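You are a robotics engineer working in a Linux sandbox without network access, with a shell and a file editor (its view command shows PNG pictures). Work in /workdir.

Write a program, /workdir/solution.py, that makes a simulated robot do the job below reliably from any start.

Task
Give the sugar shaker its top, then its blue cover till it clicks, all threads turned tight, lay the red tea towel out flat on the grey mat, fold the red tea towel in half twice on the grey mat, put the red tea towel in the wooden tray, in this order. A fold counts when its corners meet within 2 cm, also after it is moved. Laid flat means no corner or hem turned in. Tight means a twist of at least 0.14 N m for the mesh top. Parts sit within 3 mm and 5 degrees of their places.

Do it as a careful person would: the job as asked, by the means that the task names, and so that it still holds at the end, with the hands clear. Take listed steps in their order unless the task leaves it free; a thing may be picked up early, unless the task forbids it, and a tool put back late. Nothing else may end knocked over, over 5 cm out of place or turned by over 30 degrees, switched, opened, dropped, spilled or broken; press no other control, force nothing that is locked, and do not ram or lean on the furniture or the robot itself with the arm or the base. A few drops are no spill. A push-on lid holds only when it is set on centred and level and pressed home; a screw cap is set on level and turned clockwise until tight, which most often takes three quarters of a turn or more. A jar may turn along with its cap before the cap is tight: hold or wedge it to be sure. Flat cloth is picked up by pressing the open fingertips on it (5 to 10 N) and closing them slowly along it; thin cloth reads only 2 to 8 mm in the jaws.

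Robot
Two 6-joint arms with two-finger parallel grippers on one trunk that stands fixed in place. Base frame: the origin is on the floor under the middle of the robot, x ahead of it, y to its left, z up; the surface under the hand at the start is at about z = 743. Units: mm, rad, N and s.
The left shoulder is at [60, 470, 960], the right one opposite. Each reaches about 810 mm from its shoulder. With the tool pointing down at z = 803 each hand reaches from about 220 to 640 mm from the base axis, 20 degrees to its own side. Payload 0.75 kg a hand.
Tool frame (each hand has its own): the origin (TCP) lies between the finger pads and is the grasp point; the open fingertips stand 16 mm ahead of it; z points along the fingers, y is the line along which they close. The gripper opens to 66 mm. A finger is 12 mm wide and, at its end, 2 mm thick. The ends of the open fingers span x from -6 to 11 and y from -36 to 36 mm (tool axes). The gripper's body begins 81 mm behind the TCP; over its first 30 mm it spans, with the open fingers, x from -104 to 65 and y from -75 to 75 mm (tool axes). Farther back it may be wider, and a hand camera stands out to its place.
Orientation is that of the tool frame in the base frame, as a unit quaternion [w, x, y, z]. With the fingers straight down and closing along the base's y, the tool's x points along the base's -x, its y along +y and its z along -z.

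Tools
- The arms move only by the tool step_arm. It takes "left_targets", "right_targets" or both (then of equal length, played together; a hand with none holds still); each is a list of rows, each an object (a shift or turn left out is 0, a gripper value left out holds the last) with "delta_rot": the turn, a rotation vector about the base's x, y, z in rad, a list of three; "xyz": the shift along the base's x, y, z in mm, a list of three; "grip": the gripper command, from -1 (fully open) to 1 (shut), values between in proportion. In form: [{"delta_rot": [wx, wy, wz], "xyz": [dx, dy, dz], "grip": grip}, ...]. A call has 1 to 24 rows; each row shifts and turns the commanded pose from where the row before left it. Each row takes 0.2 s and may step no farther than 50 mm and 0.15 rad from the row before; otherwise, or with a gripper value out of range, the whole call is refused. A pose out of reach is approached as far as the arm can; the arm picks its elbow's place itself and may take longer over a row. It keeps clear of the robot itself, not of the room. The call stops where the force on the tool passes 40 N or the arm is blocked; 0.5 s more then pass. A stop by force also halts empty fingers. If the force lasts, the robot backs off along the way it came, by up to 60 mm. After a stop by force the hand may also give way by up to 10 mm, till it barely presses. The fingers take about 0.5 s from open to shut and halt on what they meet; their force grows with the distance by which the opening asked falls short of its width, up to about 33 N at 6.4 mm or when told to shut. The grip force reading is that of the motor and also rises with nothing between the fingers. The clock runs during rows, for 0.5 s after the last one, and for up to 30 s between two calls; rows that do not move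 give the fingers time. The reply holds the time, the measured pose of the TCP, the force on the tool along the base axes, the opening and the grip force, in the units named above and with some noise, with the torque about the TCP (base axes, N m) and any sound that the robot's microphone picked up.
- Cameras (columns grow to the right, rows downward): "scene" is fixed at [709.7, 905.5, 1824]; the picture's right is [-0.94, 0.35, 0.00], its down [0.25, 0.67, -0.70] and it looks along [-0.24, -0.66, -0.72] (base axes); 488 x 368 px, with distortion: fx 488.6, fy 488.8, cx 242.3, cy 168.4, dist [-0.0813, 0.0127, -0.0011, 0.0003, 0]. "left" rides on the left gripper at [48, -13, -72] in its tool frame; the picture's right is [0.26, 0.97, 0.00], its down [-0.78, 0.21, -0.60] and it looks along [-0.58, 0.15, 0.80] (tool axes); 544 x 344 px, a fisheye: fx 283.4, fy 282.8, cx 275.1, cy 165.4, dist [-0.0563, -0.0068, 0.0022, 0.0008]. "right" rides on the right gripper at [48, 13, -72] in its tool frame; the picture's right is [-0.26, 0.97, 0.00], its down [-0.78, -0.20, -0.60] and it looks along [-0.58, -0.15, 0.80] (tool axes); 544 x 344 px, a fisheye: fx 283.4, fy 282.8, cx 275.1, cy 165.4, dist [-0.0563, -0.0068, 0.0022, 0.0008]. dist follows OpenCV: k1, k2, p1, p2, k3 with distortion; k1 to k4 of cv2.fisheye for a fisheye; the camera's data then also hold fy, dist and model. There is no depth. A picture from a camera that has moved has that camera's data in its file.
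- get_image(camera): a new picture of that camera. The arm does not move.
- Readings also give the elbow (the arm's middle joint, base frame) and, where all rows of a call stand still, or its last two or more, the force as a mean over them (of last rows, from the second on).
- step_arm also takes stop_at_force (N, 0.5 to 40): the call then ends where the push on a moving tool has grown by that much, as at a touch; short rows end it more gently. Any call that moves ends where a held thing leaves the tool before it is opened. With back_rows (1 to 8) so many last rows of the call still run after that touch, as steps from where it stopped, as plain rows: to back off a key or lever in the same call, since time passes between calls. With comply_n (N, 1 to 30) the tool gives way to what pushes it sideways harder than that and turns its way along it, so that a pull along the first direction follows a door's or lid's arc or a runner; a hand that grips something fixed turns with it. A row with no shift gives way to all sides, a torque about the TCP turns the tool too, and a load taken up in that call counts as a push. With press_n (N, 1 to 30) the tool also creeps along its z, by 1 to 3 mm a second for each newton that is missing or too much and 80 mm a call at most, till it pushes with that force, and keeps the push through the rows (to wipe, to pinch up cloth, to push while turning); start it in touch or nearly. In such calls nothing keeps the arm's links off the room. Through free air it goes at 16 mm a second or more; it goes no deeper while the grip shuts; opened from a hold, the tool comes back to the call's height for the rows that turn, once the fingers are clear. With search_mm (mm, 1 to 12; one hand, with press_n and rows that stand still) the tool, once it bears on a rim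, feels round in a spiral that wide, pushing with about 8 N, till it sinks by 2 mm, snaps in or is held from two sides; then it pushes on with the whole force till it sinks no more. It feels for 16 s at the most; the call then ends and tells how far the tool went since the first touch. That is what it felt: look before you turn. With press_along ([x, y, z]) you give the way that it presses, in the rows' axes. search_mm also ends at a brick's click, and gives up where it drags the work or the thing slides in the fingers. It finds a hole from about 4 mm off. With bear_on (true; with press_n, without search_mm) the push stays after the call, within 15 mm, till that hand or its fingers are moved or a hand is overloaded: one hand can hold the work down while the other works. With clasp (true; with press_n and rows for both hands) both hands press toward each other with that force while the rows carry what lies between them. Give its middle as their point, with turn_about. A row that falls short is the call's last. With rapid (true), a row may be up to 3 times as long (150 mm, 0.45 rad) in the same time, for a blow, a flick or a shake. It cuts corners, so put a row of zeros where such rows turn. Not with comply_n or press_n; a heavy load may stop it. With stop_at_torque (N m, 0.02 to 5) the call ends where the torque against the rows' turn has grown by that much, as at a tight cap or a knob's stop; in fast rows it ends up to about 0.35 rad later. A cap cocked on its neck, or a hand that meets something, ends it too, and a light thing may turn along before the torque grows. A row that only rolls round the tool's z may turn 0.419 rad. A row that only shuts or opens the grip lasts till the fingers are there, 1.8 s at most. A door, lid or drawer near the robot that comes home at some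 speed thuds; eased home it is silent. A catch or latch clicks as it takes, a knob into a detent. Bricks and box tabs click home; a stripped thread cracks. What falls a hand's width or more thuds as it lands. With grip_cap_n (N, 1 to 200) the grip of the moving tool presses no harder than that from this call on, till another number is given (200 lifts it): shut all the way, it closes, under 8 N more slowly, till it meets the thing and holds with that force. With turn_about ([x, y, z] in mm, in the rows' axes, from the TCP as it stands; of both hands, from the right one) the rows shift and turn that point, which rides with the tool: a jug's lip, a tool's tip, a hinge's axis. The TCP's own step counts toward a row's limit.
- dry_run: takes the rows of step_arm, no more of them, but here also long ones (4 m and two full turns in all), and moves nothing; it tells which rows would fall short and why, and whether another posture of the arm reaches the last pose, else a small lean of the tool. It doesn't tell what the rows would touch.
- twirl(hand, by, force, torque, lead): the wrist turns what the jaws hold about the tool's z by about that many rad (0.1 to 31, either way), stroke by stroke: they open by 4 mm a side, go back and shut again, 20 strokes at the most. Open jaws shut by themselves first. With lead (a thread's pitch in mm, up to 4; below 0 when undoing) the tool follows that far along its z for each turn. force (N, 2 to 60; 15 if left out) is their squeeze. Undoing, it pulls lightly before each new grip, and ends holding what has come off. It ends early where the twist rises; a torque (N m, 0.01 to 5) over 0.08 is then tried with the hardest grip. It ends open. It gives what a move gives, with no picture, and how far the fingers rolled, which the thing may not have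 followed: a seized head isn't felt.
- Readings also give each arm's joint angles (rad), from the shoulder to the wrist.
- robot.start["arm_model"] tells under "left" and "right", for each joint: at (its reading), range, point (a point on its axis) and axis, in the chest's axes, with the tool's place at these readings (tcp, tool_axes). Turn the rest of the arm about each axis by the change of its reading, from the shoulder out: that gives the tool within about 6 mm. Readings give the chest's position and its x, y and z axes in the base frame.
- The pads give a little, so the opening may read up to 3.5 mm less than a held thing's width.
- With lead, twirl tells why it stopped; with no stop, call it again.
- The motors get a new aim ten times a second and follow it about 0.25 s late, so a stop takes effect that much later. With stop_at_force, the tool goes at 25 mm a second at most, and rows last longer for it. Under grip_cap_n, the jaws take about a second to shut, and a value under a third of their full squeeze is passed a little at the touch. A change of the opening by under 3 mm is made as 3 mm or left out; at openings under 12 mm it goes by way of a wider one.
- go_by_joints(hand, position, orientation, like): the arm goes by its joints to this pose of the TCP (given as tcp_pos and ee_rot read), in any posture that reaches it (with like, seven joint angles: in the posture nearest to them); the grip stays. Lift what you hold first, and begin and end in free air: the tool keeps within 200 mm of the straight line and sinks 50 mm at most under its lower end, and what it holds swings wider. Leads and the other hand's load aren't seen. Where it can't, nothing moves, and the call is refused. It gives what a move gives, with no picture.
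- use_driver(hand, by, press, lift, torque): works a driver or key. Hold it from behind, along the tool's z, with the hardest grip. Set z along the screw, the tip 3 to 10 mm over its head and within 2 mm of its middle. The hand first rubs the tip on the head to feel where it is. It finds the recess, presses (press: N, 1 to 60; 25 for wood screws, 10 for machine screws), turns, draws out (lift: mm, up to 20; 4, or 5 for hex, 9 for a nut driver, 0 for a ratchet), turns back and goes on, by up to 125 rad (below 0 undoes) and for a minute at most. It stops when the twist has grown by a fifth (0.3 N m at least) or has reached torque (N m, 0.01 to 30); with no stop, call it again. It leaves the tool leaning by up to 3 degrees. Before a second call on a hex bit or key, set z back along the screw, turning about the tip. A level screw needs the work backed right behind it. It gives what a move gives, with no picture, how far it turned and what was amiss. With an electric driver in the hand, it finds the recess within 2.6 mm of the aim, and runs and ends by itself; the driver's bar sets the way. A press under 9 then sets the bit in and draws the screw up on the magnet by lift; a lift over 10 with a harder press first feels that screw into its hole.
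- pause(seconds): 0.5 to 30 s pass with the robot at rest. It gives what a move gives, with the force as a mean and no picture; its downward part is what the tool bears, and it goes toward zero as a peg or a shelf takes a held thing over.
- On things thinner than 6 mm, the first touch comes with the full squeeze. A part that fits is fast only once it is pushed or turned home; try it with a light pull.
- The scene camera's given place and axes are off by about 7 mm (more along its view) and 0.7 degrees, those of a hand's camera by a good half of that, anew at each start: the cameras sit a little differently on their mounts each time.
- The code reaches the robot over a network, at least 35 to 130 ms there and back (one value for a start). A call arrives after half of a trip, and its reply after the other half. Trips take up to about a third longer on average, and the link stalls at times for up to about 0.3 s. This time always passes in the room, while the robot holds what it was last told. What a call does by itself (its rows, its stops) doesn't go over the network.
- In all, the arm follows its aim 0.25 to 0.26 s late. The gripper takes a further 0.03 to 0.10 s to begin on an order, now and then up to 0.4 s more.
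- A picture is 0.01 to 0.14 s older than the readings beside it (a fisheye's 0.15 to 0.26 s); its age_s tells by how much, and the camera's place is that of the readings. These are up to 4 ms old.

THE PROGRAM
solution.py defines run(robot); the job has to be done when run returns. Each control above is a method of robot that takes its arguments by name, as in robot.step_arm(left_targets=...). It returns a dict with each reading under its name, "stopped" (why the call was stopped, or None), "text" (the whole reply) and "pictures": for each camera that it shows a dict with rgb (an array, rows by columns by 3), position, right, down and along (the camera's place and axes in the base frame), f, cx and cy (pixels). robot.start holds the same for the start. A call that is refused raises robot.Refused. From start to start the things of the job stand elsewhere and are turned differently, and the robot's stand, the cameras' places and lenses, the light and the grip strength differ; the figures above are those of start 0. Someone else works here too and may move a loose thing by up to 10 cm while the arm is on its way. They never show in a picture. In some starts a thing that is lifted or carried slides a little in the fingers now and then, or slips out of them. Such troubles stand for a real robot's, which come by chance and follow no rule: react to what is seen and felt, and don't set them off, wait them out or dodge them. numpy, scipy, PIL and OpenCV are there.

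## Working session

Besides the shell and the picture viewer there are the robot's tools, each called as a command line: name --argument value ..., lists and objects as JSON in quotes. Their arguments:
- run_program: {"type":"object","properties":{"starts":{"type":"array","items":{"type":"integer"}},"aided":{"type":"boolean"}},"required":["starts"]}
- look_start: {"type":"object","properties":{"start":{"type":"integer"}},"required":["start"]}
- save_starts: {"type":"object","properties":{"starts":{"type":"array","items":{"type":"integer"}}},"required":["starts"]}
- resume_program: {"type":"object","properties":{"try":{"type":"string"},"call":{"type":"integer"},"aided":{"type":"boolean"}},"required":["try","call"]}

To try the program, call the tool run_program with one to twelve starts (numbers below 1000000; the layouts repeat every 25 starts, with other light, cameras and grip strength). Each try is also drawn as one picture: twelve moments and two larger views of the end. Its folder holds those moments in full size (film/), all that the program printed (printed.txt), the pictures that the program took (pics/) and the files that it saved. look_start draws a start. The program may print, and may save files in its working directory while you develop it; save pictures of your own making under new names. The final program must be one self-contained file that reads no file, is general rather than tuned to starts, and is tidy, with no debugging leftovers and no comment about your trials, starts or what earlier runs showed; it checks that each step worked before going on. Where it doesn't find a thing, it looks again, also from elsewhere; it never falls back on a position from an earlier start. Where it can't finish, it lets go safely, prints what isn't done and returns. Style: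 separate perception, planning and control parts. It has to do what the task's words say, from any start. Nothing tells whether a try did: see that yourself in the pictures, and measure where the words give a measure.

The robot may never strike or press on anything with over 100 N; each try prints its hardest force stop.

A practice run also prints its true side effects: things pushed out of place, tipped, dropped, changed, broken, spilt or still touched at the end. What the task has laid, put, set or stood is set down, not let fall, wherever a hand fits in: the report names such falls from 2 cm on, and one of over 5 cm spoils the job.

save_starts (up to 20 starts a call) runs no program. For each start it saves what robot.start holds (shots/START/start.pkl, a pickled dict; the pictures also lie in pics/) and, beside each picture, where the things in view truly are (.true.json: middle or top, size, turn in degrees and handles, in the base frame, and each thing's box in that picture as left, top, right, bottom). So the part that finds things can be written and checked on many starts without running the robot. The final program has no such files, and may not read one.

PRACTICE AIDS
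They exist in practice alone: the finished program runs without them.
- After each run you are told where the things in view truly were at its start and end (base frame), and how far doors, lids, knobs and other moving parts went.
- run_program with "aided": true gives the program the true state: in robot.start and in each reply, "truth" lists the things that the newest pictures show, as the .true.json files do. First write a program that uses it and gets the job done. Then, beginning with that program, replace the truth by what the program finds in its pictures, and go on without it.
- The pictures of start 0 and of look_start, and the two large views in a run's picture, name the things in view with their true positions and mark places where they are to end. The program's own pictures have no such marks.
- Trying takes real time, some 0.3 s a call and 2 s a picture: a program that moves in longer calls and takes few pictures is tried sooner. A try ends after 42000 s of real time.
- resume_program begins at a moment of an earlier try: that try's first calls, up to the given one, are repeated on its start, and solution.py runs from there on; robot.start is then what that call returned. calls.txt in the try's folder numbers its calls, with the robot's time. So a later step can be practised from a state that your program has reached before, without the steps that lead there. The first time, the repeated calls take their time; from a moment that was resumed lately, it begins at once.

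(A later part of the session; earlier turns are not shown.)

```bash
cd /workdir && cat src/00_head.py src/50_control.py src/60_setup.py src/68_cloth.py src/90_run.py
```

```text
"""Assemble the sugar shaker, then spread, fold and put away the red tea towel."""
import collections
import contextlib
import copy
import itertools
import re

import cv2
import numpy as np
from scipy.optimize import least_squares
from scipy.spatial.transform import Rotation

HANDS = ("left", "right")
SIDE = {"left": 1.0, "right": -1.0}
LEFT, UP = np.eye(3)[1:]

# Sizes of the things and heights of the surfaces, in mm.
TABLE_Z = 740.0
MAT_Z = 743.0
MAT_SIZE = np.array([350.0, 480.0])
TABLE_AREA = (220.0, 860.0, -720.0, 700.0)
TOWEL_SIZE = np.array([280.0, 410.0])
PLAID_PERIOD = 39.0
TRAY_SIZE = np.array([280.0, 220.0])
TRAY_FLOOR_Z = 745.0
TRAY_RIM_Z = 765.0

# The hand, in the tool's frame: the point between the fingertips, one finger from its inner face outward,
# and balls (centre and radius) that enclose the whole.
TIP = np.array([3.0, 0.0, 15.0])
FINGER_HULL = np.array([[-3, -1, 15], [10, -1, 15], [10, 3, 15], [-3, 3, 15], [-10, -1, -60], [22, -1, -55],
                        [24, 14, -25], [28, 26, -45], [30, 29, -70], [-10, -1, -80]], float)
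HAND_BALLS = np.array([[0, 25, -5, 28], [0, -25, -5, 28], [0, 35, -45, 38], [0, -35, -45, 38], [0, 45, -95, 48],
                       [0, -45, -95, 48], [-75, 0, -105, 52], [50, 0, -85, 42], [0, 0, -150, 60]], float)


class Failure(Exception):
    """A step could not be finished."""


# ======================================================================================
# Geometry
# ======================================================================================

def turn(vector):
    return cv2.Rodrigues(np.asarray(vector, float))[0]


def turn_vector(matrix):
    return Rotation.from_matrix(matrix).as_rotvec()


def unit(vector):
    vector = np.asarray(vector, float)
    return vector / np.maximum(np.linalg.norm(vector, axis=-1, keepdims=True), 1e-9)


def length(vector):
    return np.linalg.norm(vector, axis=-1)


def heading(vector):
    return float(np.arctan2(vector[1], vector[0]))


def level_direction(angle):
    return np.array([np.cos(angle), np.sin(angle), 0.0])


def wrap(angle):
    return (angle + np.pi) % (2 * np.pi) - np.pi


def at_height(point, z):
    return np.array([point[0], point[1], z], float)


def frame(position, axes=np.eye(3)):
    pose = np.eye(4)
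    pose[:3, :3] = axes
    pose[:3, 3] = position
    return pose


def inverse(pose):
    return frame(-pose[:3, :3].T @ pose[:3, 3], pose[:3, :3].T)


def carry(pose, points):
    return np.asarray(points, float) @ pose[:3, :3].T + pose[:3, 3]


def shifted(pose, shift):
    return frame(pose[:3, 3] + shift, pose[:3, :3])


def blend(start, end, share):
    axes = turn(share * turn_vector(end[:3, :3] @ start[:3, :3].T)) @ start[:3, :3]
    return frame(start[:3, 3] + share * (end[:3, 3] - start[:3, 3]), axes)


def pose_gap(start, end):
    """Distance and angle between two poses."""
    return length(end[:3, 3] - start[:3, 3]), length(turn_vector(end[:3, :3] @ start[:3, :3].T))


def tool_pose(position, azimuth, lean=0.0, roll=0.0):
    """The fingers point down, lean toward the azimuth and close across it."""
    axes = turn(azimuth * UP) @ turn([0, -lean, 0]) @ np.diag([-1.0, 1.0, -1.0]) @ turn(roll * UP)
    return frame(position, axes)


def tip_pose(tip, axes):
    """The pose with these axes that puts the fingertips at a point."""
    return frame(np.asarray(tip, float) - axes[:3, :3] @ TIP, axes[:3, :3])


def other(hand):
    return HANDS[1 - HANDS.index(hand)]


class Chain:
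    """Kinematics of one arm."""

    JOINTS = [0, 1, 3, 4, 5, 6]
    STRAIGHTEST_ELBOW = 0.45

    def __init__(self, model, chest):
        self.home = np.array(model["at"])[self.JOINTS]
        self.points = np.array(model["point"])[self.JOINTS] + chest
        self.axes = unit(np.array(model["axis"])[self.JOINTS])
        self.limits = np.array(model["range"])[self.JOINTS].T
        self.limits[0, 2] = self.STRAIGHTEST_ELBOW
        tool_axes = Rotation.from_matrix(np.array(model["tool_axes"]).T).as_matrix()
        self.tool = frame(np.array(model["tcp"]) + chest, tool_axes)
        self.shoulder = self.points[1]

    def links(self, joints):
        """The tool's pose and, for each joint, its axis and a point on it."""
        pose, axes, points = np.eye(4), [], []
        for axis, point, angle in zip(self.axes, self.points, joints - self.home):
            axes.append(pose[:3, :3] @ axis)
            points.append(carry(pose, point))
            rotation = turn(axis * angle)
            pose = pose @ frame(point - rotation @ point, rotation)
        return pose @ self.tool, np.array(axes), np.array(points)

    def pose(self, joints):
        return self.links(joints)[0]

    def solve(self, goal, joints):
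        """Joint angles near the given ones that reach the goal, and the miss in mm."""
        for _ in range(40):
            pose, axes, points = self.links(joints)
            error = np.r_[goal[:3, 3] - pose[:3, 3], 200 * turn_vector(goal[:3, :3] @ pose[:3, :3].T)]
            if length(error) < 0.05:
                break
            jacobian = np.hstack([np.cross(axes, pose[:3, 3] - points), 200 * axes])
            step = np.linalg.solve(jacobian @ jacobian.T + 25 * np.eye(6), jacobian @ error)
            joints = np.clip(joints + step * min(1.0, 0.4 / np.abs(step).max()), *self.limits)
        return joints, length(error)


# ======================================================================================
# Control
# ======================================================================================

OPEN, SHUT = -1.0, 1.0
FULL_OPENING = 66.0
ROW_TIME = 0.2
PRESS_LEAD = 10.0


def grip_for(opening):
    return float(np.clip(1 - 2 * opening / FULL_OPENING, OPEN, SHUT))


def read_pose(reply, hand):
    w, x, y, z = reply[hand + "_ee_rot"]
    return frame(reply[hand + "_tcp_pos"], Rotation.from_quat([x, y, z, w]).as_matrix())


class Arm:
    """One arm: its true pose, and commands that make up for its joints' friction and sag."""

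    def __init__(self, hand, calibration):
        self.hand, self.calibration, self.chain = hand, calibration, calibration.chains[hand]
        self.lead = np.zeros(6)
        self.joints = None
        self.hold = None

    def read(self, reply):
        self.joints = np.array(reply[self.hand + "_joint angles"])[Chain.JOINTS]
        self.reading = read_pose(reply, self.hand)
        self.opening = reply[self.hand + "_grip_width"]
        self.squeeze = reply[self.hand + "_grasp_force"]
        self.moment = np.array(reply[self.hand + "_moment"])

    @property
    def pose(self):
        return self.calibration.correction(self.hand, self.joints) @ self.reading

    @property
    def position(self):
        return self.pose[:3, 3]

    @property
    def tip(self):
        return carry(self.pose, TIP)

    def balls(self):
        """Centres and radii of balls that together enclose the arm."""
        joints = self.chain.links(self.joints + self.calibration.offsets[self.hand])[2]
        links = np.vstack([np.linspace(joints[1], joints[2], 7), np.linspace(joints[2], joints[4], 7)])
        return (np.vstack([links, carry(self.pose, HAND_BALLS[:, :3])]),
                np.r_[np.full(7, 65.0), np.full(7, 50.0), HAND_BALLS[:, 3]])

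    def bearing(self, point):
        """The direction from this arm's shoulder to a point."""
        return heading(np.asarray(point)[:2] - self.chain.shoulder[:2])

    def distance(self, point):
        return length(np.asarray(point)[:2] - self.chain.shoulder[:2])

    def joints_for(self, goal):
        """Joint angles for a pose in the usual posture, and the miss in mm."""
        waist = self.chain.home[0] + self.chain.axes[0, 2] * wrap(self.bearing(goal[:3, 3])
                                                                  - self.bearing(self.chain.points[4]))
        return self.chain.solve(goal, np.array([waist, 0.4, 1.5, 0.0, 1.1, 0.0]))

    def reaches(self, goal):
        joints, miss = self.joints_for(goal)
        return miss < 0.5 and joints[1] < 1.14 and joints[2] > 0.6 and abs(joints[5]) < 2.9

    def leaned(self, tip, axes):
        """The pose with the fingertips at a point, leaned outward from these axes as far as the reach asks."""
        hinge = np.cross(level_direction(self.bearing(tip)), UP)
        for lean in np.arange(0.0, 1.7, 0.05):
            pose = tip_pose(tip, turn(hinge * lean) @ axes[:3, :3])
            if self.reaches(pose):
                return pose
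        raise Failure(f"a place is out of the {self.hand} arm's reach")

    def friction_and_sag(self, joints):
        radius = self.distance(self.chain.links(joints)[2][4])
        return (np.array([0.0025, 0.008 + 2.3e-5 * radius, 0.007, 0.0015, 0.003, 0.002]),
                np.array([0.0, 0.004 - 3.7e-5 * radius, -0.005, 0.0, 0.0, 0.0]))

    def rebase(self, push):
        """Notes that the robot has set its commanded pose this far beyond the measured one."""
        command = self.chain.solve(shifted(self.chain.pose(self.joints), push), self.joints)[0]
        self.lead = command - self.joints - self.friction_and_sag(self.joints)[1]

    def rows(self, poses):
        """The shifts and turns, one for each pose, that take the tool through these true poses."""
        offsets = self.calibration.offsets[self.hand]
        joints, lead = self.joints, self.lead
        aim = self.chain.pose(joints + lead + self.friction_and_sag(joints)[1])
        steps = []
        for pose in poses:
            wanted = self.chain.solve(pose, joints + offsets)[0] - offsets
            friction, sag = self.friction_and_sag(wanted)
            lead = np.clip(lead + (wanted - joints) * np.maximum(friction / 0.002, 1.0), -friction, friction)
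            command = self.chain.pose(wanted + lead + sag)
            steps.append(np.r_[command[:3, 3] - aim[:3, 3], turn_vector(command[:3, :3] @ aim[:3, :3].T)])
            joints, aim = wanted, command
        self.plan = (self.joints, joints, lead)
        return np.array(steps)

    def review(self):
        """Updates the joints' lead after the planned rows have run."""
        before, wanted, lead = self.plan
        friction = self.friction_and_sag(wanted)[0]
        moved = self.joints - before
        sliding = (np.abs(moved) > 0.004) & (moved * lead > 0)
        self.lead = np.where(sliding, np.sign(lead) * friction,
                             np.clip(lead + wanted - self.joints, -friction, friction))


class Rig:
    """Both arms and the cameras, in true base coordinates."""

    def __init__(self, robot):
        self.robot, start = robot, robot.start
        chest = np.array(start["chest position"])
        chains = {hand: Chain(start["arm_model"][hand], chest) for hand in HANDS}
        seats = {hand: inverse(read_pose(start, hand)) @ Camera(start["pictures"][hand]).pose for hand in HANDS}
        self.calibration = Calibration(chains, seats)
        self.arms = {hand: Arm(hand, self.calibration) for hand in HANDS}
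        self.steady = True
        self.clicked = False
        self.note(start)

    def call(self, control, **arguments):
        try:
            return getattr(self.robot, control)(**arguments)
        except self.robot.Refused as refusal:
            raise Failure(f"the robot refused a call: {refusal}") from refusal

    def note(self, reply):
        self.clicked |= any(line.startswith("heard") and ("snap" in line or "click" in line)
                            for line in reply.get("text", "").splitlines())
        for arm in self.arms.values():
            arm.read(reply)
        return reply

    def pause(self, seconds=0.5):
        self.steady = True
        return self.note(self.call("pause", seconds=seconds))

    def shot(self, name):
        """An uncorrected picture with the joint angles that go with it."""
        if not self.steady:
            self.pause()
        camera = Camera(self.call("get_image", camera=name)["pictures"][name])
        if name == "scene":
            return name, camera, None
        camera.mask_fingers(camera.pose @ inverse(self.calibration.seat(name)), self.arms[name].opening)
        return name, camera, self.arms[name].joints

    def look(self, name, hide_arms=True):
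        camera = self.calibration.corrected(*self.shot(name))
        for hand in HANDS:
            if hide_arms and hand != name:
                camera.mask_balls(*self.arms[hand].balls())
        return camera

    def send(self, rows, **options):
        """Plays rows (lists of dicts by hand) in as many calls as needed; ends at a stop."""
        count = len(next(iter(rows.values())))
        self.steady = False
        for first in range(0, count, 24):
            targets = {hand + "_targets": part[first:first + 24] for hand, part in rows.items()}
            reply = self.note(self.call("step_arm", **targets, **options))
            if reply["stopped"]:
                break
        for arm in (self.arms[hand] for hand in rows):
            if reply["stopped"]:
                arm.rebase(np.zeros(3))
            elif "press_n" in options:
                arm.rebase(PRESS_LEAD * unit(options.get("press_along", arm.reading[:3, 2])))
        return reply

    def move(self, goals, speed=200.0, grip=None, rest=0, **options):
        """Moves hands in straight lines to a pose each, or through equally long lists of poses."""
        routes = {hand: [self.arms[hand].pose] + (goal if isinstance(goal, list) else [goal])
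                  for hand, goal in goals.items()}
        poses = {hand: [] for hand in routes}
        for leg in range(1, len(next(iter(routes.values())))):
            gaps = np.array([pose_gap(route[leg - 1], route[leg]) for route in routes.values()]).max(0)
            count = max(1, int(np.ceil(max(gaps[0] / (speed * ROW_TIME), gaps[1] / min(0.13, speed / 600)) - 0.1)))
            for hand, route in routes.items():
                poses[hand] += [blend(route[leg - 1], route[leg], (k + 1) / count) for k in range(count)]
        steps = {hand: self.arms[hand].rows(part) for hand, part in poses.items()}
        sizes = np.max([np.maximum(length(part[:, :3]) / 49.0, length(part[:, 3:]) / 0.147)
                        for part in steps.values()], axis=0)
        rows = {hand: [] for hand in steps}
        for hand, part in steps.items():
            for step, pieces in zip(part, np.maximum(np.ceil(sizes), 1).astype(int)):
                rows[hand] += [{"xyz": (step[:3] / pieces).tolist(), "delta_rot": (step[3:] / pieces).tolist()}] * pieces
            rows[hand] += [{"xyz": [0.0, 0.0, 0.0]}] * rest
            if grip is not None:
                rows[hand] = [dict(row, grip=grip) for row in rows[hand]]
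        reply = self.send(rows, **options)
        for hand in routes:
            if not reply["stopped"] and "press_n" not in options:
                self.arms[hand].review()
        self.steady = rest >= 2 and not reply["stopped"]
        return reply

    def settle(self, goals, tolerance=1.5, speed=200.0, grip=None):
        """Moves hands to poses and corrects what is left of the way; gives the largest miss in mm."""
        for attempt in range(4):
            self.move(goals, speed=speed if attempt == 0 else 50.0, grip=grip, rest=2)
            gaps = {hand: pose_gap(self.arms[hand].pose, goal[-1] if isinstance(goal, list) else goal)
                    for hand, goal in goals.items()}
            misses = {hand: max(gap[0], 100 * gap[1]) for hand, gap in gaps.items()}
            goals = {hand: goal[-1] if isinstance(goal, list) else goal
                     for hand, goal in goals.items() if misses[hand] > tolerance}
            if not goals:
                break
        return max(misses.values())

    def roll(self, hand, angle, step=0.4, **options):
        """Turns a tool about its own axis; positive is clockwise as the hand sees it."""
        count = max(1, int(np.ceil(abs(angle) / step)))
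        row = {"delta_rot": (self.arms[hand].reading[:3, 2] * angle / count).tolist()}
        return self.send({hand: [row] * count}, **options)

    def untangle(self, hand, pose):
        """Takes an arm in free air to a pose by its joints, which restores the usual posture."""
        arm = self.arms[hand]
        x, y, z, w = Rotation.from_matrix(pose[:3, :3]).as_quat()
        like = np.insert(arm.joints_for(pose)[0], 2, 0.0)
        self.note(self.call("go_by_joints", hand=hand, position=pose[:3, 3].tolist(), orientation=[w, x, y, z],
                            like=like.tolist()))
        self.steady = False
        arm.rebase(np.zeros(3))

    def hold_still(self, hands, grips, **options):
        """Rows without a shift, one for each grip value (None keeps the grip)."""
        rows = [{"xyz": [0.0, 0.0, 0.0]} if grip is None else {"grip": grip} for grip in grips]
        return self.send({hand: rows for hand in hands}, **options)

# ======================================================================================
# Planning: getting ready
# ======================================================================================

TRAVEL_Z = 960.0


def rest_pose(hand):
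    return tool_pose([340.0, SIDE[hand] * 600.0, 1020.0], SIDE[hand] * 0.3)


def viewing_pose(rig, hand, eye, target, azimuth):
    """The tool pose that puts its camera at the eye, aimed at the target, with the fingers toward the azimuth."""
    along = unit(np.asarray(target, float) - eye)
    right = unit(np.cross(level_direction(azimuth), along))
    camera = frame(eye, np.array([right, np.cross(along, right), along]).T)
    return camera @ inverse(rig.calibration.seats[hand])


def facing(hand, tip, lean, inward=np.pi / 2):
    """A pose in which the hand points from its own side toward the other hand's."""
    return tip_pose(tip, tool_pose(np.zeros(3), -SIDE[hand] * inward, lean))


def nearest_hand(rig, point):
    return min(HANDS, key=lambda hand: rig.arms[hand].distance(point))


def overlooking(rig, hand, target, height, swing=0.0, ahead=0.3):
    """A pose for a picture of a place on the table; the camera aims past it by a share of its height."""
    arm = rig.arms[hand]
    azimuth = arm.bearing(target) + swing
    target = at_height(target, MAT_Z)
    for setback in (0.35, 0.6, 0.9, 1.3):
        eye = target + height * (UP - setback * level_direction(azimuth))
        pose = viewing_pose(rig, hand, eye, target + ahead * height * level_direction(azimuth), azimuth)
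        if arm.reaches(pose):
            break
    return pose


def look_down(rig, targets, height, swing=0.0, ahead=0.3):
    """Pictures from above of one place for each hand; an arm whose wrist has flipped over is put right first."""
    retire(rig, [hand for hand in targets if abs(rig.arms[hand].joints[3]) > 2.3])
    rig.move({hand: overlooking(rig, hand, target, height, swing, ahead) for hand, target in targets.items()},
             grip=OPEN, rest=3)
    return [rig.look(hand) for hand in targets]


def look_twice(rig, hand, target, height):
    """Two pictures of one place that make up for what the fingers hide."""
    return [look_down(rig, {hand: target}, height, swing, ahead)[0] for swing, ahead in ((-0.4, 0.1), (0.4, 0.4))]


def rise(rig, hands, z=TRAVEL_Z - 40):
    """Lifts hands to a height, drawing them back where the reach asks, and unwinds their wrists."""
    lifts = {}
    for hand in hands:
        arm = rig.arms[hand]
        lift = shifted(arm.pose, UP * max(z - arm.position[2], 0))
        while arm.chain.solve(lift, arm.joints)[1] > 0.5 and arm.distance(lift[:3, 3]) > 500:
            lift = shifted(lift, -15 * level_direction(arm.bearing(lift[:3, 3])))
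        lifts[hand] = lift
    if any(pose_gap(lifts[hand], rig.arms[hand].pose)[0] > 5 for hand in hands):
        rig.move(lifts, speed=200.0)
    for hand in hands:
        if abs(rig.arms[hand].joints[5]) > 1.6 and abs(rig.arms[hand].joints[3]) < 0.8:
            rig.roll(hand, -rig.arms[hand].joints[5])


def retire(rig, hands):
    """Lifts hands and takes them out to their sides, in the usual posture."""
    hands = [hand for hand in hands if pose_gap(rig.arms[hand].pose, rest_pose(hand))[0] > 25]
    if hands:
        rise(rig, hands)
        rig.move({hand: rest_pose(hand) for hand in hands}, speed=240.0)
    for hand in hands:
        if abs(rig.arms[hand].joints[3]) > 1.5 or pose_gap(rig.arms[hand].pose, rest_pose(hand))[1] > 0.3:
            rig.untangle(hand, rest_pose(hand))


def calibrate(rig):
    """Finds the mat and calibrates the arms and cameras on it."""
    calibration = rig.calibration
    retire(rig, HANDS)
    shots = [rig.shot("scene")]
    calibration.mat = find_mat([shots[0][1]])
    if calibration.mat is None:
        rig.move({hand: tool_pose([330.0, SIDE[hand] * 260.0, 1080.0], -SIDE[hand] * 1.1) for hand in HANDS}, rest=2)
        calibration.mat = find_mat([rig.shot(hand)[1] for hand in HANDS])
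    if calibration.mat is None:
        raise Failure("the grey mat was not found")
    centre = at_height(calibration.mat, MAT_Z)
    stations = [(0, 330, 330, 0.0), (-170, 290, 250, 0.5), (-220, 170, 330, 0.0), (-150, 170, 210, -0.5),
                (-70, 210, 320, -0.6), (-40, 240, 200, 0.0), (20, 300, 250, 0.4)]
    for x, y, z, twist in stations:
        goals = {}
        for hand in HANDS:
            eye = centre + [x, SIDE[hand] * (y + 20), z]
            target = centre + [0.2 * x, 0.2 * SIDE[hand] * y, 0]
            goals[hand] = viewing_pose(rig, hand, eye, target, heading(target - eye) + SIDE[hand] * twist)
        rig.move(goals, speed=240.0, rest=3)
        shots += [rig.shot(hand) for hand in HANDS]
    agreeing = np.array(calibration.fit(shots))
    if min(np.median(agreeing[1::2]), np.median(agreeing[2::2])) < 20:
        raise Failure("the hand cameras could not be calibrated on the mat")


# ======================================================================================
# Planning: handling cloth
# ======================================================================================

PINCH_FORCE = 7.0
FIRM_GRIP = 14.0
THINNEST_GRIP, THICKEST_GRIP = 0.05, 25.0
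DOWN = [0.0, 0.0, -1.0]


def holds_cloth(arm):
    return THINNEST_GRIP < arm.opening < THICKEST_GRIP


def through(*stations):
    return {hand: [station[hand] for station in stations] for hand in stations[0]}


def pinch_pose(arm, point, closing):
    """Both fingertips on the table round a point, closing along a heading; None if out of reach."""
    azimuth = min(closing + np.pi / 2, closing - np.pi / 2, key=lambda angle: abs(wrap(angle - arm.bearing(point))))
    for lean in np.arange(0.0, 0.85, 0.05):
        pose = tip_pose(at_height(point, MAT_Z + 2), tool_pose(np.zeros(3), azimuth, lean))
        if arm.reaches(pose) and arm.reaches(shifted(pose, 50 * UP)):
            return pose
    return None


def pinch_inside(cloth, arm, opening):
    """The pinch nearest to the middle of the towel that has both fingertips well on the cloth."""
    closing = arm.bearing(cloth.centre) + np.pi / 2
    offsets = np.mgrid[-90:91:3.0, -90:91:3.0].reshape(2, -1).T
    pads = np.array(list(itertools.product((-opening / 2, 0, opening / 2), (-4, 4))))
    depth = cloth.depth(cloth.centre + offsets[:, None] + pads @ turn(closing * UP)[:2, :2].T).min(1)
    return pinch_pose(arm, cloth.centre + offsets[np.argmin(length(offsets) + 5 * np.clip(12 - depth, 0, None))], closing)


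def press_through(rig, rows, force):
    """Plays rows while pressing down, and goes on where cloth that shifts between the closing fingers ends a call."""
    while all(rows.values()):
        stop = re.search(r"row (\d+).*left the tool", rig.send(rows, press_n=force, press_along=DOWN)["stopped"] or "")
        if stop is None:
            break
        rows = {hand: part[max(int(stop[1]), 1):] for hand, part in rows.items()}


def slide_fingers(rig, shifts, start, end, force, count=10):
    """Changes the opening slowly while the fingertips press down and each hand makes its shift."""
    openings = np.linspace(start, end, count + 1)[1:]
    press_through(rig, {hand: [{"xyz": (shift / count + 0.001 * UP).tolist(), "grip": grip_for(opening)} for opening in openings]
                        + [{"xyz": [0.0, 0.0, 0.0]}] * 2 for hand, shift in shifts.items()}, force)


def touch_down(rig, poses, opening, force):
    """Sets the fingertips on the cloth and presses."""
    rig.move({hand: shifted(pose, 50 * UP) for hand, pose in poses.items()}, grip=grip_for(opening))
    rig.settle({hand: shifted(pose, 15 * UP) for hand, pose in poses.items()}, tolerance=2.5, speed=120.0)
    rig.move(poses, speed=60.0)
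    rig.hold_still(list(poses), [None] * 3, press_n=force, press_along=DOWN)


def pinch(rig, poses, opening, force=PINCH_FORCE, shifts=None):
    """Presses the open fingertips on the cloth and closes them slowly along it; lets go again unless all hands hold it."""
    hands = list(poses)
    if any(pose is None for pose in poses.values()):
        return False
    touch_down(rig, poses, opening, force)
    slide_fingers(rig, shifts or dict.fromkeys(hands, np.zeros(3)), opening, 0.0, force)
    for arm in [rig.arms[hand] for hand in hands] * 2:
        if arm.squeeze < FIRM_GRIP:
            rig.hold_still([arm.hand], [grip_for(arm.opening + 4), SHUT, None])
    held = all(holds_cloth(rig.arms[hand]) for hand in hands)
    if not held:
        let_go(rig, hands, opening)
    return held


def carry_cloth(rig, goals, holding, speed=170.0, **options):
    """A move that fails if one of the holding hands loses the towel."""
    stopped = rig.move(goals, speed=speed, **options)["stopped"]
    if not all(holds_cloth(rig.arms[hand]) for hand in holding):
        raise Failure("the towel slipped out of the fingers")
    if stopped:
        rig.move({hand: goal[-1] if isinstance(goal, list) else goal for hand, goal in goals.items()}, speed=speed)


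def lifted(rig, hands, height):
    return {hand: rig.arms[hand].leaned(rig.arms[hand].tip + height * UP, rig.arms[hand].pose) for hand in hands}


def let_go(rig, hands, opening):
    rig.hold_still(hands, [grip_for(opening)])
    rig.move(lifted(rig, hands, 80.0), speed=120.0)


# ======================================================================================
# The job
# ======================================================================================

def run(robot):
    rig = Rig(robot)
    steps = [("get ready", lambda: persist(rig, lambda count: calibrate(rig), 2)),
             ("give the sugar shaker its top and its cover", lambda: assemble_shaker(rig)),
             ("lay out and fold the red tea towel and put it in the tray",
              lambda: persist(rig, lambda count: fold_and_store(rig), 16, put_towel_down))]
    try:
        while steps:
            steps[0][1]()
            del steps[0]
        retire(rig, HANDS)
    except Failure as failure:
        print("Stopped:", failure)
    for name, _ in steps:
        print("Not done:", name)
```

```bash
cd /workdir && cat src/70_spread.py
```

```text
# ======================================================================================
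# Planning: spreading the towel
# ======================================================================================

HANG_POINT = np.array([390.0, 0.0, 1310.0])
HANGING_ROLL = -2.4
CATCH_Z = 860.0
FIRST_DROP = 330.0
LONGEST_DROP = 475.0
CATCH_INSET = 20.0
CORNER_OPENING = 44.0
CORNER_MARGINS = np.array([12.0, 9.0])
BEFORE_TABLE = -205.0
MAT_MARGIN = 16.0
DOG_EAR = 6.5
STRETCH_INSET = 22.0
STRETCH_FORCE = 3.0
OVERDRAW = np.array([6.0, 8.0])
OVERHANG = 42.0
FARTHEST_TOUCH = 705.0

# A hold on a corner: the angle from the tool's azimuth to the corner's bisector, how far inside the long and the short
# hem it is, and whether the cloth is pinched up into a ridge.
Hold = collections.namedtuple("Hold", "angle inset ridged")
CAUGHT = Hold(0.0, np.array([13.0, 20.0]), False)


def side_by_side(x, y, z, span, lean):
    return {hand: facing(hand, [x, y + SIDE[hand] * span / 2, z], lean) for hand in HANDS}


def hanging(hand, inward, roll, place=HANG_POINT, lean=1.4):
    """A hand that holds the towel up, rolled as far as the wrist goes so that a corner caught from below hangs unbent."""
    roll *= 1 - 0.3 * (inward - 0.92)
    return tip_pose(place, tool_pose(np.zeros(3), -SIDE[hand] * inward, lean, -SIDE[hand] * roll))


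def half_hanging(arm, roll, goal):
    """The pose half way between holding the towel from above and hanging it up, half way to the goal."""
    return hanging(arm.hand, 0.8, 0.6 * roll, (arm.tip + goal) / 2, 0.9)


def catch_lowest_corner(rig, holder, roll, drop):
    """Takes the hanging towel's lowest corner edge-on with the free hand; gives its distance from the grip."""
    catcher, grip = other(holder), HANG_POINT.copy()

    def turns(share):
        return np.radians(10 + 85 * share), np.radians(80 + 40 * share)

    def towel_frame(share):
        return frame(grip, turn(-SIDE[holder] * turns(share)[0] * UP))

    def holder_pose(share):
        return hanging(holder, turns(share)[0], roll, grip)

    def catching(share, tip, setback):
        pose = facing(catcher, carry(towel_frame(share), tip) + CATCH_INSET * UP, 1.3, turns(share)[1])
        return shifted(pose, -setback * unit(at_height(pose[:3, 2], 0)))

    def watching(share, tip, swing, distance):
        pose = facing(catcher, np.zeros(3), 0.95, turns(share)[1] + swing)
        eye = carry(towel_frame(share), tip) + 50 * UP - distance * unit(at_height(pose[:3, 2], 0))
        return shifted(pose, eye - carry(pose, rig.calibration.seats[catcher][:3, 3]))

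    def sightings(tip, stations, distance):
        """Looks from stations (share of the turn, swing round the tip); gives the tip and the sheet's heading."""
        eyes, guesses, widths = [], [], []
        for share, swing in stations:
            for further, aside in ((0.0, 0.0), (50.0, 0.0), (30.0, 40.0), (30.0, -40.0)):
                aim = at_height(np.clip(tip, -70, 70), np.clip(tip[2] - further, -LONGEST_DROP - 15, -200))
                view = watching(share, aim, swing, distance + further) @ frame([0.0, aside, 0.0])
                carry_cloth(rig, {holder: holder_pose(share), catcher: view}, [holder], rest=6)
                camera, to_towel = rig.look(catcher, hide_arms=False), inverse(towel_frame(share))
                found = lowest_tip(camera, at_height(carry(towel_frame(share), aim), grip[2]))
                if found is not None:
                    eyes.append(carry(to_towel, camera.position))
                    guesses.append(carry(to_towel, found[0]))
                    widths.append(found[1] / length(found[0] - camera.position))
                    tip = meeting_point(eyes, guesses)
                    break
        if len(eyes) < 2 or length(tip[:2]) > 200 or not 150 < -tip[2] < LONGEST_DROP + 50:
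            raise Failure("the hanging towel's lowest corner was not seen")
        return tip, sheet_heading([heading(tip - eye) for eye in eyes], np.array(widths) * length(tip - np.array(eyes)))

    rig.hold_still([catcher], [OPEN])
    tip, sheet = sightings(-drop * UP, [(share, 0.0) for share in (0.9, 0.5, 0.1)], 270.0)
    edge_on = min(np.linspace(0, 1, 21), key=lambda share: abs(np.sin(SIDE[holder] * sum(turns(share)) - sheet)))
    crosswise = np.clip(edge_on + (0.6 if edge_on < 0.5 else -0.6), 0, 1)
    grip[2] = np.clip(CATCH_Z - tip[2], grip[2] - 100, grip[2])
    for share in (edge_on, edge_on, crosswise, crosswise):
        while share > 0.5 and not rig.arms[catcher].reaches(watching(share, tip, 0.0, 230.0)):
            share -= 0.05
        swing = 0.38 if share < 0.42 and rig.arms[catcher].reaches(watching(share, tip, 0.38, 250.0)) else -0.38
        carry_cloth(rig, {holder: holder_pose(share), catcher: watching(share, tip, swing, 250.0)}, [holder], rest=4)
        tip = sightings(tip, [(share, swing), (share, 0.0)], 230.0)[0]
        rig.move({catcher: catching(share, tip, 110.0)})
        rig.settle({catcher: [catching(share, tip, 70.0), catching(share, tip, -18.0)]}, tolerance=4.0, speed=120.0)
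        rig.hold_still([catcher], [SHUT, None, None])
        if holds_cloth(rig.arms[catcher]):
            rig.arms[catcher].hold = CAUGHT
            return length(tip)
        rig.hold_still([catcher], [OPEN])
        rig.move({catcher: catching(share, tip, 110.0)})
    raise Failure("the hanging towel's lowest corner was missed")


def bring_level(rig, holder, roll, span):
    """Brings both hands, each with its corner, to the same height."""
    catcher, level = other(holder), side_by_side(HANG_POINT[0], 0.0, 1100.0, 0.75 * span, 0.3)
    carry_cloth(rig, through({holder: half_hanging(rig.arms[holder], roll, level[holder][:3, 3]),
                              catcher: blend(rig.arms[catcher].pose, level[catcher], 0.5)}, level), HANDS)


def hand_over(rig, holder, roll):
    """Leaves the towel to the other hand, which hangs it up."""
    taker, aside = other(holder), facing(holder, [HANG_POINT[0], SIDE[holder] * 300, 1080], 0.6)
    rig.hold_still([holder], [OPEN])
    carry_cloth(rig, {holder: aside}, [taker])
    carry_cloth(rig, {taker: [half_hanging(rig.arms[taker], roll, HANG_POINT), hanging(taker, 1.5, roll)]}, [taker])


def holding_corner(arm, tip, inward):
    """The pose in which a held corner points along a level direction into the towel."""
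    return arm.leaned(tip, tool_pose(np.zeros(3), heading(inward) - arm.hold.angle))


def pinch_corners(rig, end, corners):
    """Pinches corners of the far (end 1) or near (-1) long hem along that hem, while the inner fingers stay put."""
    poses, shifts = {}, {}
    for hand, corner in corners.items():
        hem, side = (level_direction(heading(corner.inward) + sign * end * SIDE[hand] * np.pi / 4) for sign in (1, -1))
        shifts[hand] = CORNER_OPENING / 2 * hem
        poses[hand] = pinch_pose(rig.arms[hand], corner.tip + (CORNER_MARGINS @ [side, hem] + shifts[hand])[:2], heading(hem))
    if not pinch(rig, poses, CORNER_OPENING, shifts=shifts):
        return False
    for hand, corner in corners.items():
        azimuth = heading(poses[hand][:3, 1]) - np.pi / 2
        rig.arms[hand].hold = Hold(heading(corner.inward) - azimuth, CORNER_MARGINS + [2.0, CORNER_OPENING], True)
    return True


def take_corner(rig, hand, corner, ends=(1, 1, 1)):
    """Pinches a corner after a close look at it; the ends say along which of its hems each try closes."""
    for end in ends:
        corner = ClothMap(look_down(rig, {hand: corner.tip + 30 * corner.inward}, 200.0)).corner(corner.tip, corner.inward)
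        if pinch_corners(rig, end, {hand: corner}):
            return
    raise Failure("the fingers closed without the towel")


def take_by_middle(rig, cloth):
    hand = nearest_hand(rig, cloth.centre)
    retire(rig, [other(hand)])
    if not pinch(rig, {hand: pinch_inside(cloth, rig.arms[hand], 44.0)}, 44.0):
        raise Failure("the fingers closed without the towel")
    return hand, FIRST_DROP


def take_by_corner(rig, cloth):
    hand, corner = min(itertools.product(HANDS, cloth.corners().values()),
                       key=lambda pair: 2 * pair[1].bluntness + ((rig.arms[pair[0]].distance(pair[1].tip) - 420) / 50) ** 2)
    retire(rig, [other(hand)])
    take_corner(rig, hand, corner, (1, -1, 1))
    return hand, LONGEST_DROP


def lift_towel(rig, cloth):
    """Picks the towel up, a heap by its middle and else by a corner, and hangs it up; gives the hand and the drop."""
    hand = nearest_hand(rig, cloth.centre)
    retire(rig, [other(hand)])
    cloth = ClothMap(cloth.cameras + look_twice(rig, hand, cloth.centre, 320.0), MAT_Z + 10)
    if cloth.share < 0.04:
        raise Failure("the towel is not where it was seen")
    first, second = (take_by_middle, take_by_corner) if cloth.share < 0.48 else (take_by_corner, take_by_middle)
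    try:
        hand, drop = first(rig, cloth)
    except Failure:
        hand, drop = second(rig, cloth)
    arm = rig.arms[hand]
    carry_cloth(rig, {hand: [lifted(rig, [hand], 130.0)[hand],
                             facing(hand, at_height((arm.tip + HANG_POINT) / 2, 1150.0), 1.0, 1.2),
                             hanging(hand, 1.5, 0.0)]}, [hand])
    return hand, drop


def lay_diagonal(rig, span):
    """Draws the towel by its taut diagonal onto the mat, so that both free corners show; the hands keep hold."""
    x, y = rig.calibration.mat[0] - MAT_SIZE[0] / 2 + MAT_MARGIN, max(rig.calibration.mat[1], 0.0)

    def station(x, height):
        return {hand: holding_corner(arm, [x, y + SIDE[hand] * (span - 4) / 2, MAT_Z + height], [0, -SIDE[hand]])
                for hand, arm in rig.arms.items()}

    carry_cloth(rig, through(station(450.0, 320.0), station(600.0, 275.0)), HANDS, rest=2)
    carry_cloth(rig, through(station(570.0, 235.0), station(x + 60, 40.0), station(x, 14.0)), HANDS, speed=140.0, rest=2)


def flaps(camera, grips):
    """Of a towel doubled between two grips: the free end of each hand's long hem, and how surely its flap is on top."""
    long, short = TOWEL_SIZE[::-1] ** 2 / length(TOWEL_SIZE)
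    ends, scores = {}, dict.fromkeys(HANDS, 0.0)
    for hand in HANDS:
        along = unit(grips[other(hand)] - grips[hand])
        across = SIDE[hand] * np.array([-along[1], along[0]])
        held = grips[hand] - CATCH_INSET * along
        try:
            ends[hand] = ClothMap([camera]).corner(held + long * along + 0.92 * np.sqrt(long * short) * across,
                                                   -across - 0.2 * along, 90.0)
        except Failure:
            continue
        hem = ends[hand].tip - held
        scores[hand] = stripes_along(camera, held + 0.28 * hem, held + 0.68 * hem, -SIDE[hand] * unit([-hem[1], hem[0]]))
    return ends, scores


def take_upper_flap(rig, favoured):
    """Moves one hand from the laid diagonal to the free corner on top; gives the other hand and whether it worked."""
    grips = {hand: arm.tip[:2] for hand, arm in rig.arms.items()}
    scores = flaps(rig.look("scene"), grips)[1]
    keeper = max(HANDS, key=lambda hand: scores[hand] + 0.1 * (hand == favoured))
    free = other(keeper)
    let_go(rig, [free], 44.0)
    ends, scores = flaps(look_down(rig, {free: (grips[free] + grips[keeper]) / 2 + [110.0, 0.0]}, 300.0)[0], grips)
    if keeper not in ends or scores[keeper] < max(scores[free], 0.2):
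        return keeper, False
    take_corner(rig, free, ends[keeper])
    return keeper, TOWEL_SIZE[0] < length(rig.arms[keeper].tip - rig.arms[free].tip) < TOWEL_SIZE[1]


def take_long_hem(rig, holder, drop):
    """Changes hands at the hanging towel's lowest corner till a diagonal is held, and from it gets a long hem."""
    roll, favoured = 0.0, None
    for count in range(7):
        span = catch_lowest_corner(rig, holder, roll, drop)
        bring_level(rig, holder, roll, span)
        holder = other(holder)
        if count and span > TOWEL_SIZE[1] + 30:
            lay_diagonal(rig, min(span, LONGEST_DROP) - CATCH_INSET)
            holder, taken = take_upper_flap(rig, favoured)
            if taken:
                return
            favoured = other(holder)
            carry_cloth(rig, lifted(rig, [holder], 200.0), [holder])
        roll, drop = HANGING_ROLL, LONGEST_DROP
        hand_over(rig, other(holder), roll)
    raise Failure("no long hem of the towel was caught")


def towel_place(rig):
    """The frame of the spread towel's middle: on the mat, as near to the robot's middle as its margin lets it."""
    slack, mat = (MAT_SIZE - TOWEL_SIZE) / 2 - MAT_MARGIN, mat_frame(rig.calibration.mat)
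    return mat @ frame([-slack[0], np.clip(-mat[1, 3], -slack[1], slack[1]), 0.0])


def lay_by_hem(rig, end):
    """Hangs the towel up by the held hem and draws it out flat: by the far hem over the table's edge, or by the near one."""
    place, finish = towel_place(rig), end * TOWEL_SIZE[0] / 2

    def station(x, height):
        return {hand: holding_corner(arm, carry(place, [x - end * arm.hold.inset[0],
                                                        SIDE[hand] * (TOWEL_SIZE[1] / 2 - arm.hold.inset[1]), height]),
                                     [-end, -SIDE[hand]])
                for hand, arm in rig.arms.items()}

    carry_cloth(rig, through(lifted(rig, HANDS, 70.0), station(-20.0, 230.0), station(-20.0, 310.0)), HANDS)
    if end > 0:
        route = [(BEFORE_TABLE + 12, 300.0), (BEFORE_TABLE + 12, 70.0), (BEFORE_TABLE + 120, 50.0)]
    else:
        route = [(min(220.0, 650.0 - place[0, 3]), 285.0), (125.0, 245.0), (40.0, 185.0)]
    carry_cloth(rig, through(*[station(*point) for point in route + [(finish - 30 * end, 35.0), (finish, 12.0)]]), HANDS,
                speed=140.0)
    rig.settle(station(finish, 12.0), tolerance=3.0, speed=60.0)
    rig.move(station(finish, 4.0), speed=60.0)
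    rig.hold_still(HANDS, [grip_for(12.0)])
    slide_fingers(rig, {hand: arm.hold.ridged * SIDE[hand] * CORNER_OPENING / 2 * place[:3, 1] for hand, arm in rig.arms.items()},
                  12.0, CORNER_OPENING + 4, 2.0, 8)
    rig.move(lifted(rig, HANDS, 80.0), speed=120.0)


def find_towel(rig):
    """A rough map of the towel: by the scene camera, or else by the hands' cameras."""
    retire(rig, HANDS)
    for y in (None, 420.0, 200.0):
        cameras = ([rig.look("scene")] if y is None else
                   look_down(rig, {hand: np.array([470.0, SIDE[hand] * y]) for hand in HANDS}, 380.0))
        try:
            cloth = ClothMap(cameras, MAT_Z + 15)
        except Failure:
            continue
        if cloth.share > 0.07:
            return cloth
    raise Failure("the red towel was not found")


def survey(rig, place, *stations):
    """Maps the towel from above; each station gives a point of the place's frame for each hand that looks."""
    rise(rig, list(stations[0]), 860.0)
    return ClothMap([camera for station in stations for camera in
                     look_down(rig, {hand: carry(place, [*point, 0.0]) for hand, point in station.items()}, 230.0)])


def bluntest(corners):
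    return max(corner.bluntness for corner in corners.values())


def lies_flat(rig, cloth, corners):
    """Whether the towel fills its whole rectangle, and that on the mat."""
    place, miss = fit_rectangle(corners, TOWEL_SIZE)
    tips = carry(inverse(mat_frame(rig.calibration.mat)), [at_height(corner.tip, MAT_Z) for corner in corners.values()])
    return (miss < 7.5 and bluntest(corners) < DOG_EAR and cloth.dent(place, TOWEL_SIZE) < 10
            and np.all(np.abs(tips[:, :2]) < MAT_SIZE / 2 + 12))


def hem_flaws(corners):
    """For both long hems: how much is missing of their length and of their corners."""
    return {end: abs(size - TOWEL_SIZE[1]) + 2 * max(corners[end, hand].bluntness for hand in HANDS)
            for end, size in zip((1, -1), side_lengths(corners)[1])}


def draw_over_edges(rig, corners):
    """Slides the towel past each edge of the mat and back, so that the edge catches and opens what is tucked under."""
    place, mat = fit_rectangle(corners, TOWEL_SIZE)[0], mat_frame(rig.calibration.mat)
    points = {hand: carry(place, [0.0, 0.3 * SIDE[hand] * TOWEL_SIZE[1], 3.0]) for hand in HANDS}
    tips, trips = np.array([at_height(corner.tip, MAT_Z) for corner in corners.values()]), []
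    for axis, sign in itertools.product((0, 1), (1, -1)):
        way = sign * mat[:3, axis]
        hindmost = max(np.sort(tips @ way)[2] - OVERHANG, *(point @ way + 8 for point in points.values()))
        steps = [step for step in np.arange(0.0, mat[:3, 3] @ way + MAT_SIZE[axis] / 2 - hindmost, 2.0)
                 if all(arm.distance(points[hand] + step * way) < FARTHEST_TOUCH for hand, arm in rig.arms.items())]
        trips.append(max(steps, default=0.0) * way)
    poses = {hand: upright(arm, points[hand]) for hand, arm in rig.arms.items()}
    for trip in trips + [np.zeros(3)]:
        poses = {hand: arm.leaned(points[hand] + trip, poses[hand]) for hand, arm in rig.arms.items()}
    touch_down(rig, poses, 0.0, STRETCH_FORCE)
    for trip, sign in itertools.product(trips, (1, -1)):
        slide_fingers(rig, dict.fromkeys(HANDS, sign * trip), 0.0, 0.0, STRETCH_FORCE, 12)
    rig.move(lifted(rig, HANDS, 80.0), speed=120.0)


def stretch_diagonal(rig, corners):
    """Draws the ends of the slacker diagonal apart under the fingertips."""
    end = min((1, -1), key=lambda end: length(corners[end, "left"].tip - corners[-end, "right"].tip))
    place, poses, shifts = blend(fit_rectangle(corners, TOWEL_SIZE)[0], towel_place(rig), 0.25), {}, {}
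    for hand, arm in rig.arms.items():
        corner, signs = corners[end * SIDE[hand], hand], np.array([end, 1.0]) * SIDE[hand]
        point = at_height(corner.tip + STRETCH_INSET * corner.inward, MAT_Z + 3)
        poses[hand] = arm.leaned(point, upright(arm, point))
        shifts[hand] = carry(place, [*signs * (TOWEL_SIZE / 2 + OVERDRAW), 0.0]) - at_height(corner.tip, MAT_Z)
    touch_down(rig, poses, 0.0, STRETCH_FORCE)
    slide_fingers(rig, shifts, 0.0, 0.0, STRETCH_FORCE)
    rig.move(lifted(rig, HANDS, 80.0), speed=120.0)


def smooth_towel(rig):
    """Opens and stretches the towel, or lays it anew by its better hem, till it is flat; gives its map."""
    end, lays, remedies = 1, 0, []
    while True:
        cloth = survey(rig, towel_place(rig), *({hand: (x, SIDE[hand] * y) for hand in HANDS} for x, y in ((115, 185), (-125, 165))))
        if cloth.share < 0.75:
            raise Failure("the towel did not open")
        corners = cloth.corners()
        if lies_flat(rig, cloth, corners):
            return cloth
        shortfall = np.max(TOWEL_SIZE - np.min(side_lengths(corners), axis=1))
        turned_in = bluntest(corners) >= DOG_EAR or shortfall > (11 if remedies else 22)
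        if len(remedies) < 5 and fit_rectangle(corners, TOWEL_SIZE)[1] < 52:
            remedies.append(draw_over_edges if turned_in and draw_over_edges not in remedies[-1:] else stretch_diagonal)
            remedies[-1](rig, corners)
            continue
        flaws = hem_flaws(corners)
        end = end if flaws[end] + 8 < flaws[-end] else -end
        if lays == 3 or flaws[end] > 45:
            raise Failure("the towel did not come to lie flat")
        lays, remedies = lays + 1, []
        if pinch_corners(rig, end, {hand: corners[end, hand] for hand in HANDS}):
            lay_by_hem(rig, end)


def spread_towel(rig):
    """Lays the towel out flat on the mat; gives its map."""
    take_long_hem(rig, *lift_towel(rig, find_towel(rig)))
    lay_by_hem(rig, 1)
    return smooth_towel(rig)


def put_towel_down(rig):
    """Lays the towel on the mat if a hand holds it up, lets go and takes the hands away."""
    idle, arm = sorted(rig.arms.values(), key=lambda arm: (holds_cloth(arm), arm.opening < THICKEST_GRIP, arm.tip[2]))
    hand, place = arm.hand, towel_place(rig)
    rig.hold_still([idle.hand], [OPEN])
    retire(rig, [idle.hand])
    if arm.opening < THICKEST_GRIP and arm.tip[2] > MAT_Z + 30:
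        rise(rig, [hand], 1100.0)
        rig.roll(hand, -arm.joints[5])
        route = [at_height(place[:3, 3] * [0.9, 0, 0], 1100.0), carry(place, [0.0, SIDE[hand] * 160, 15.0])]
        rig.move({hand: [arm.leaned(point, upright(arm, point)) for point in route]}, speed=170.0)
    rig.hold_still([hand], [OPEN])
    retire(rig, HANDS)
```

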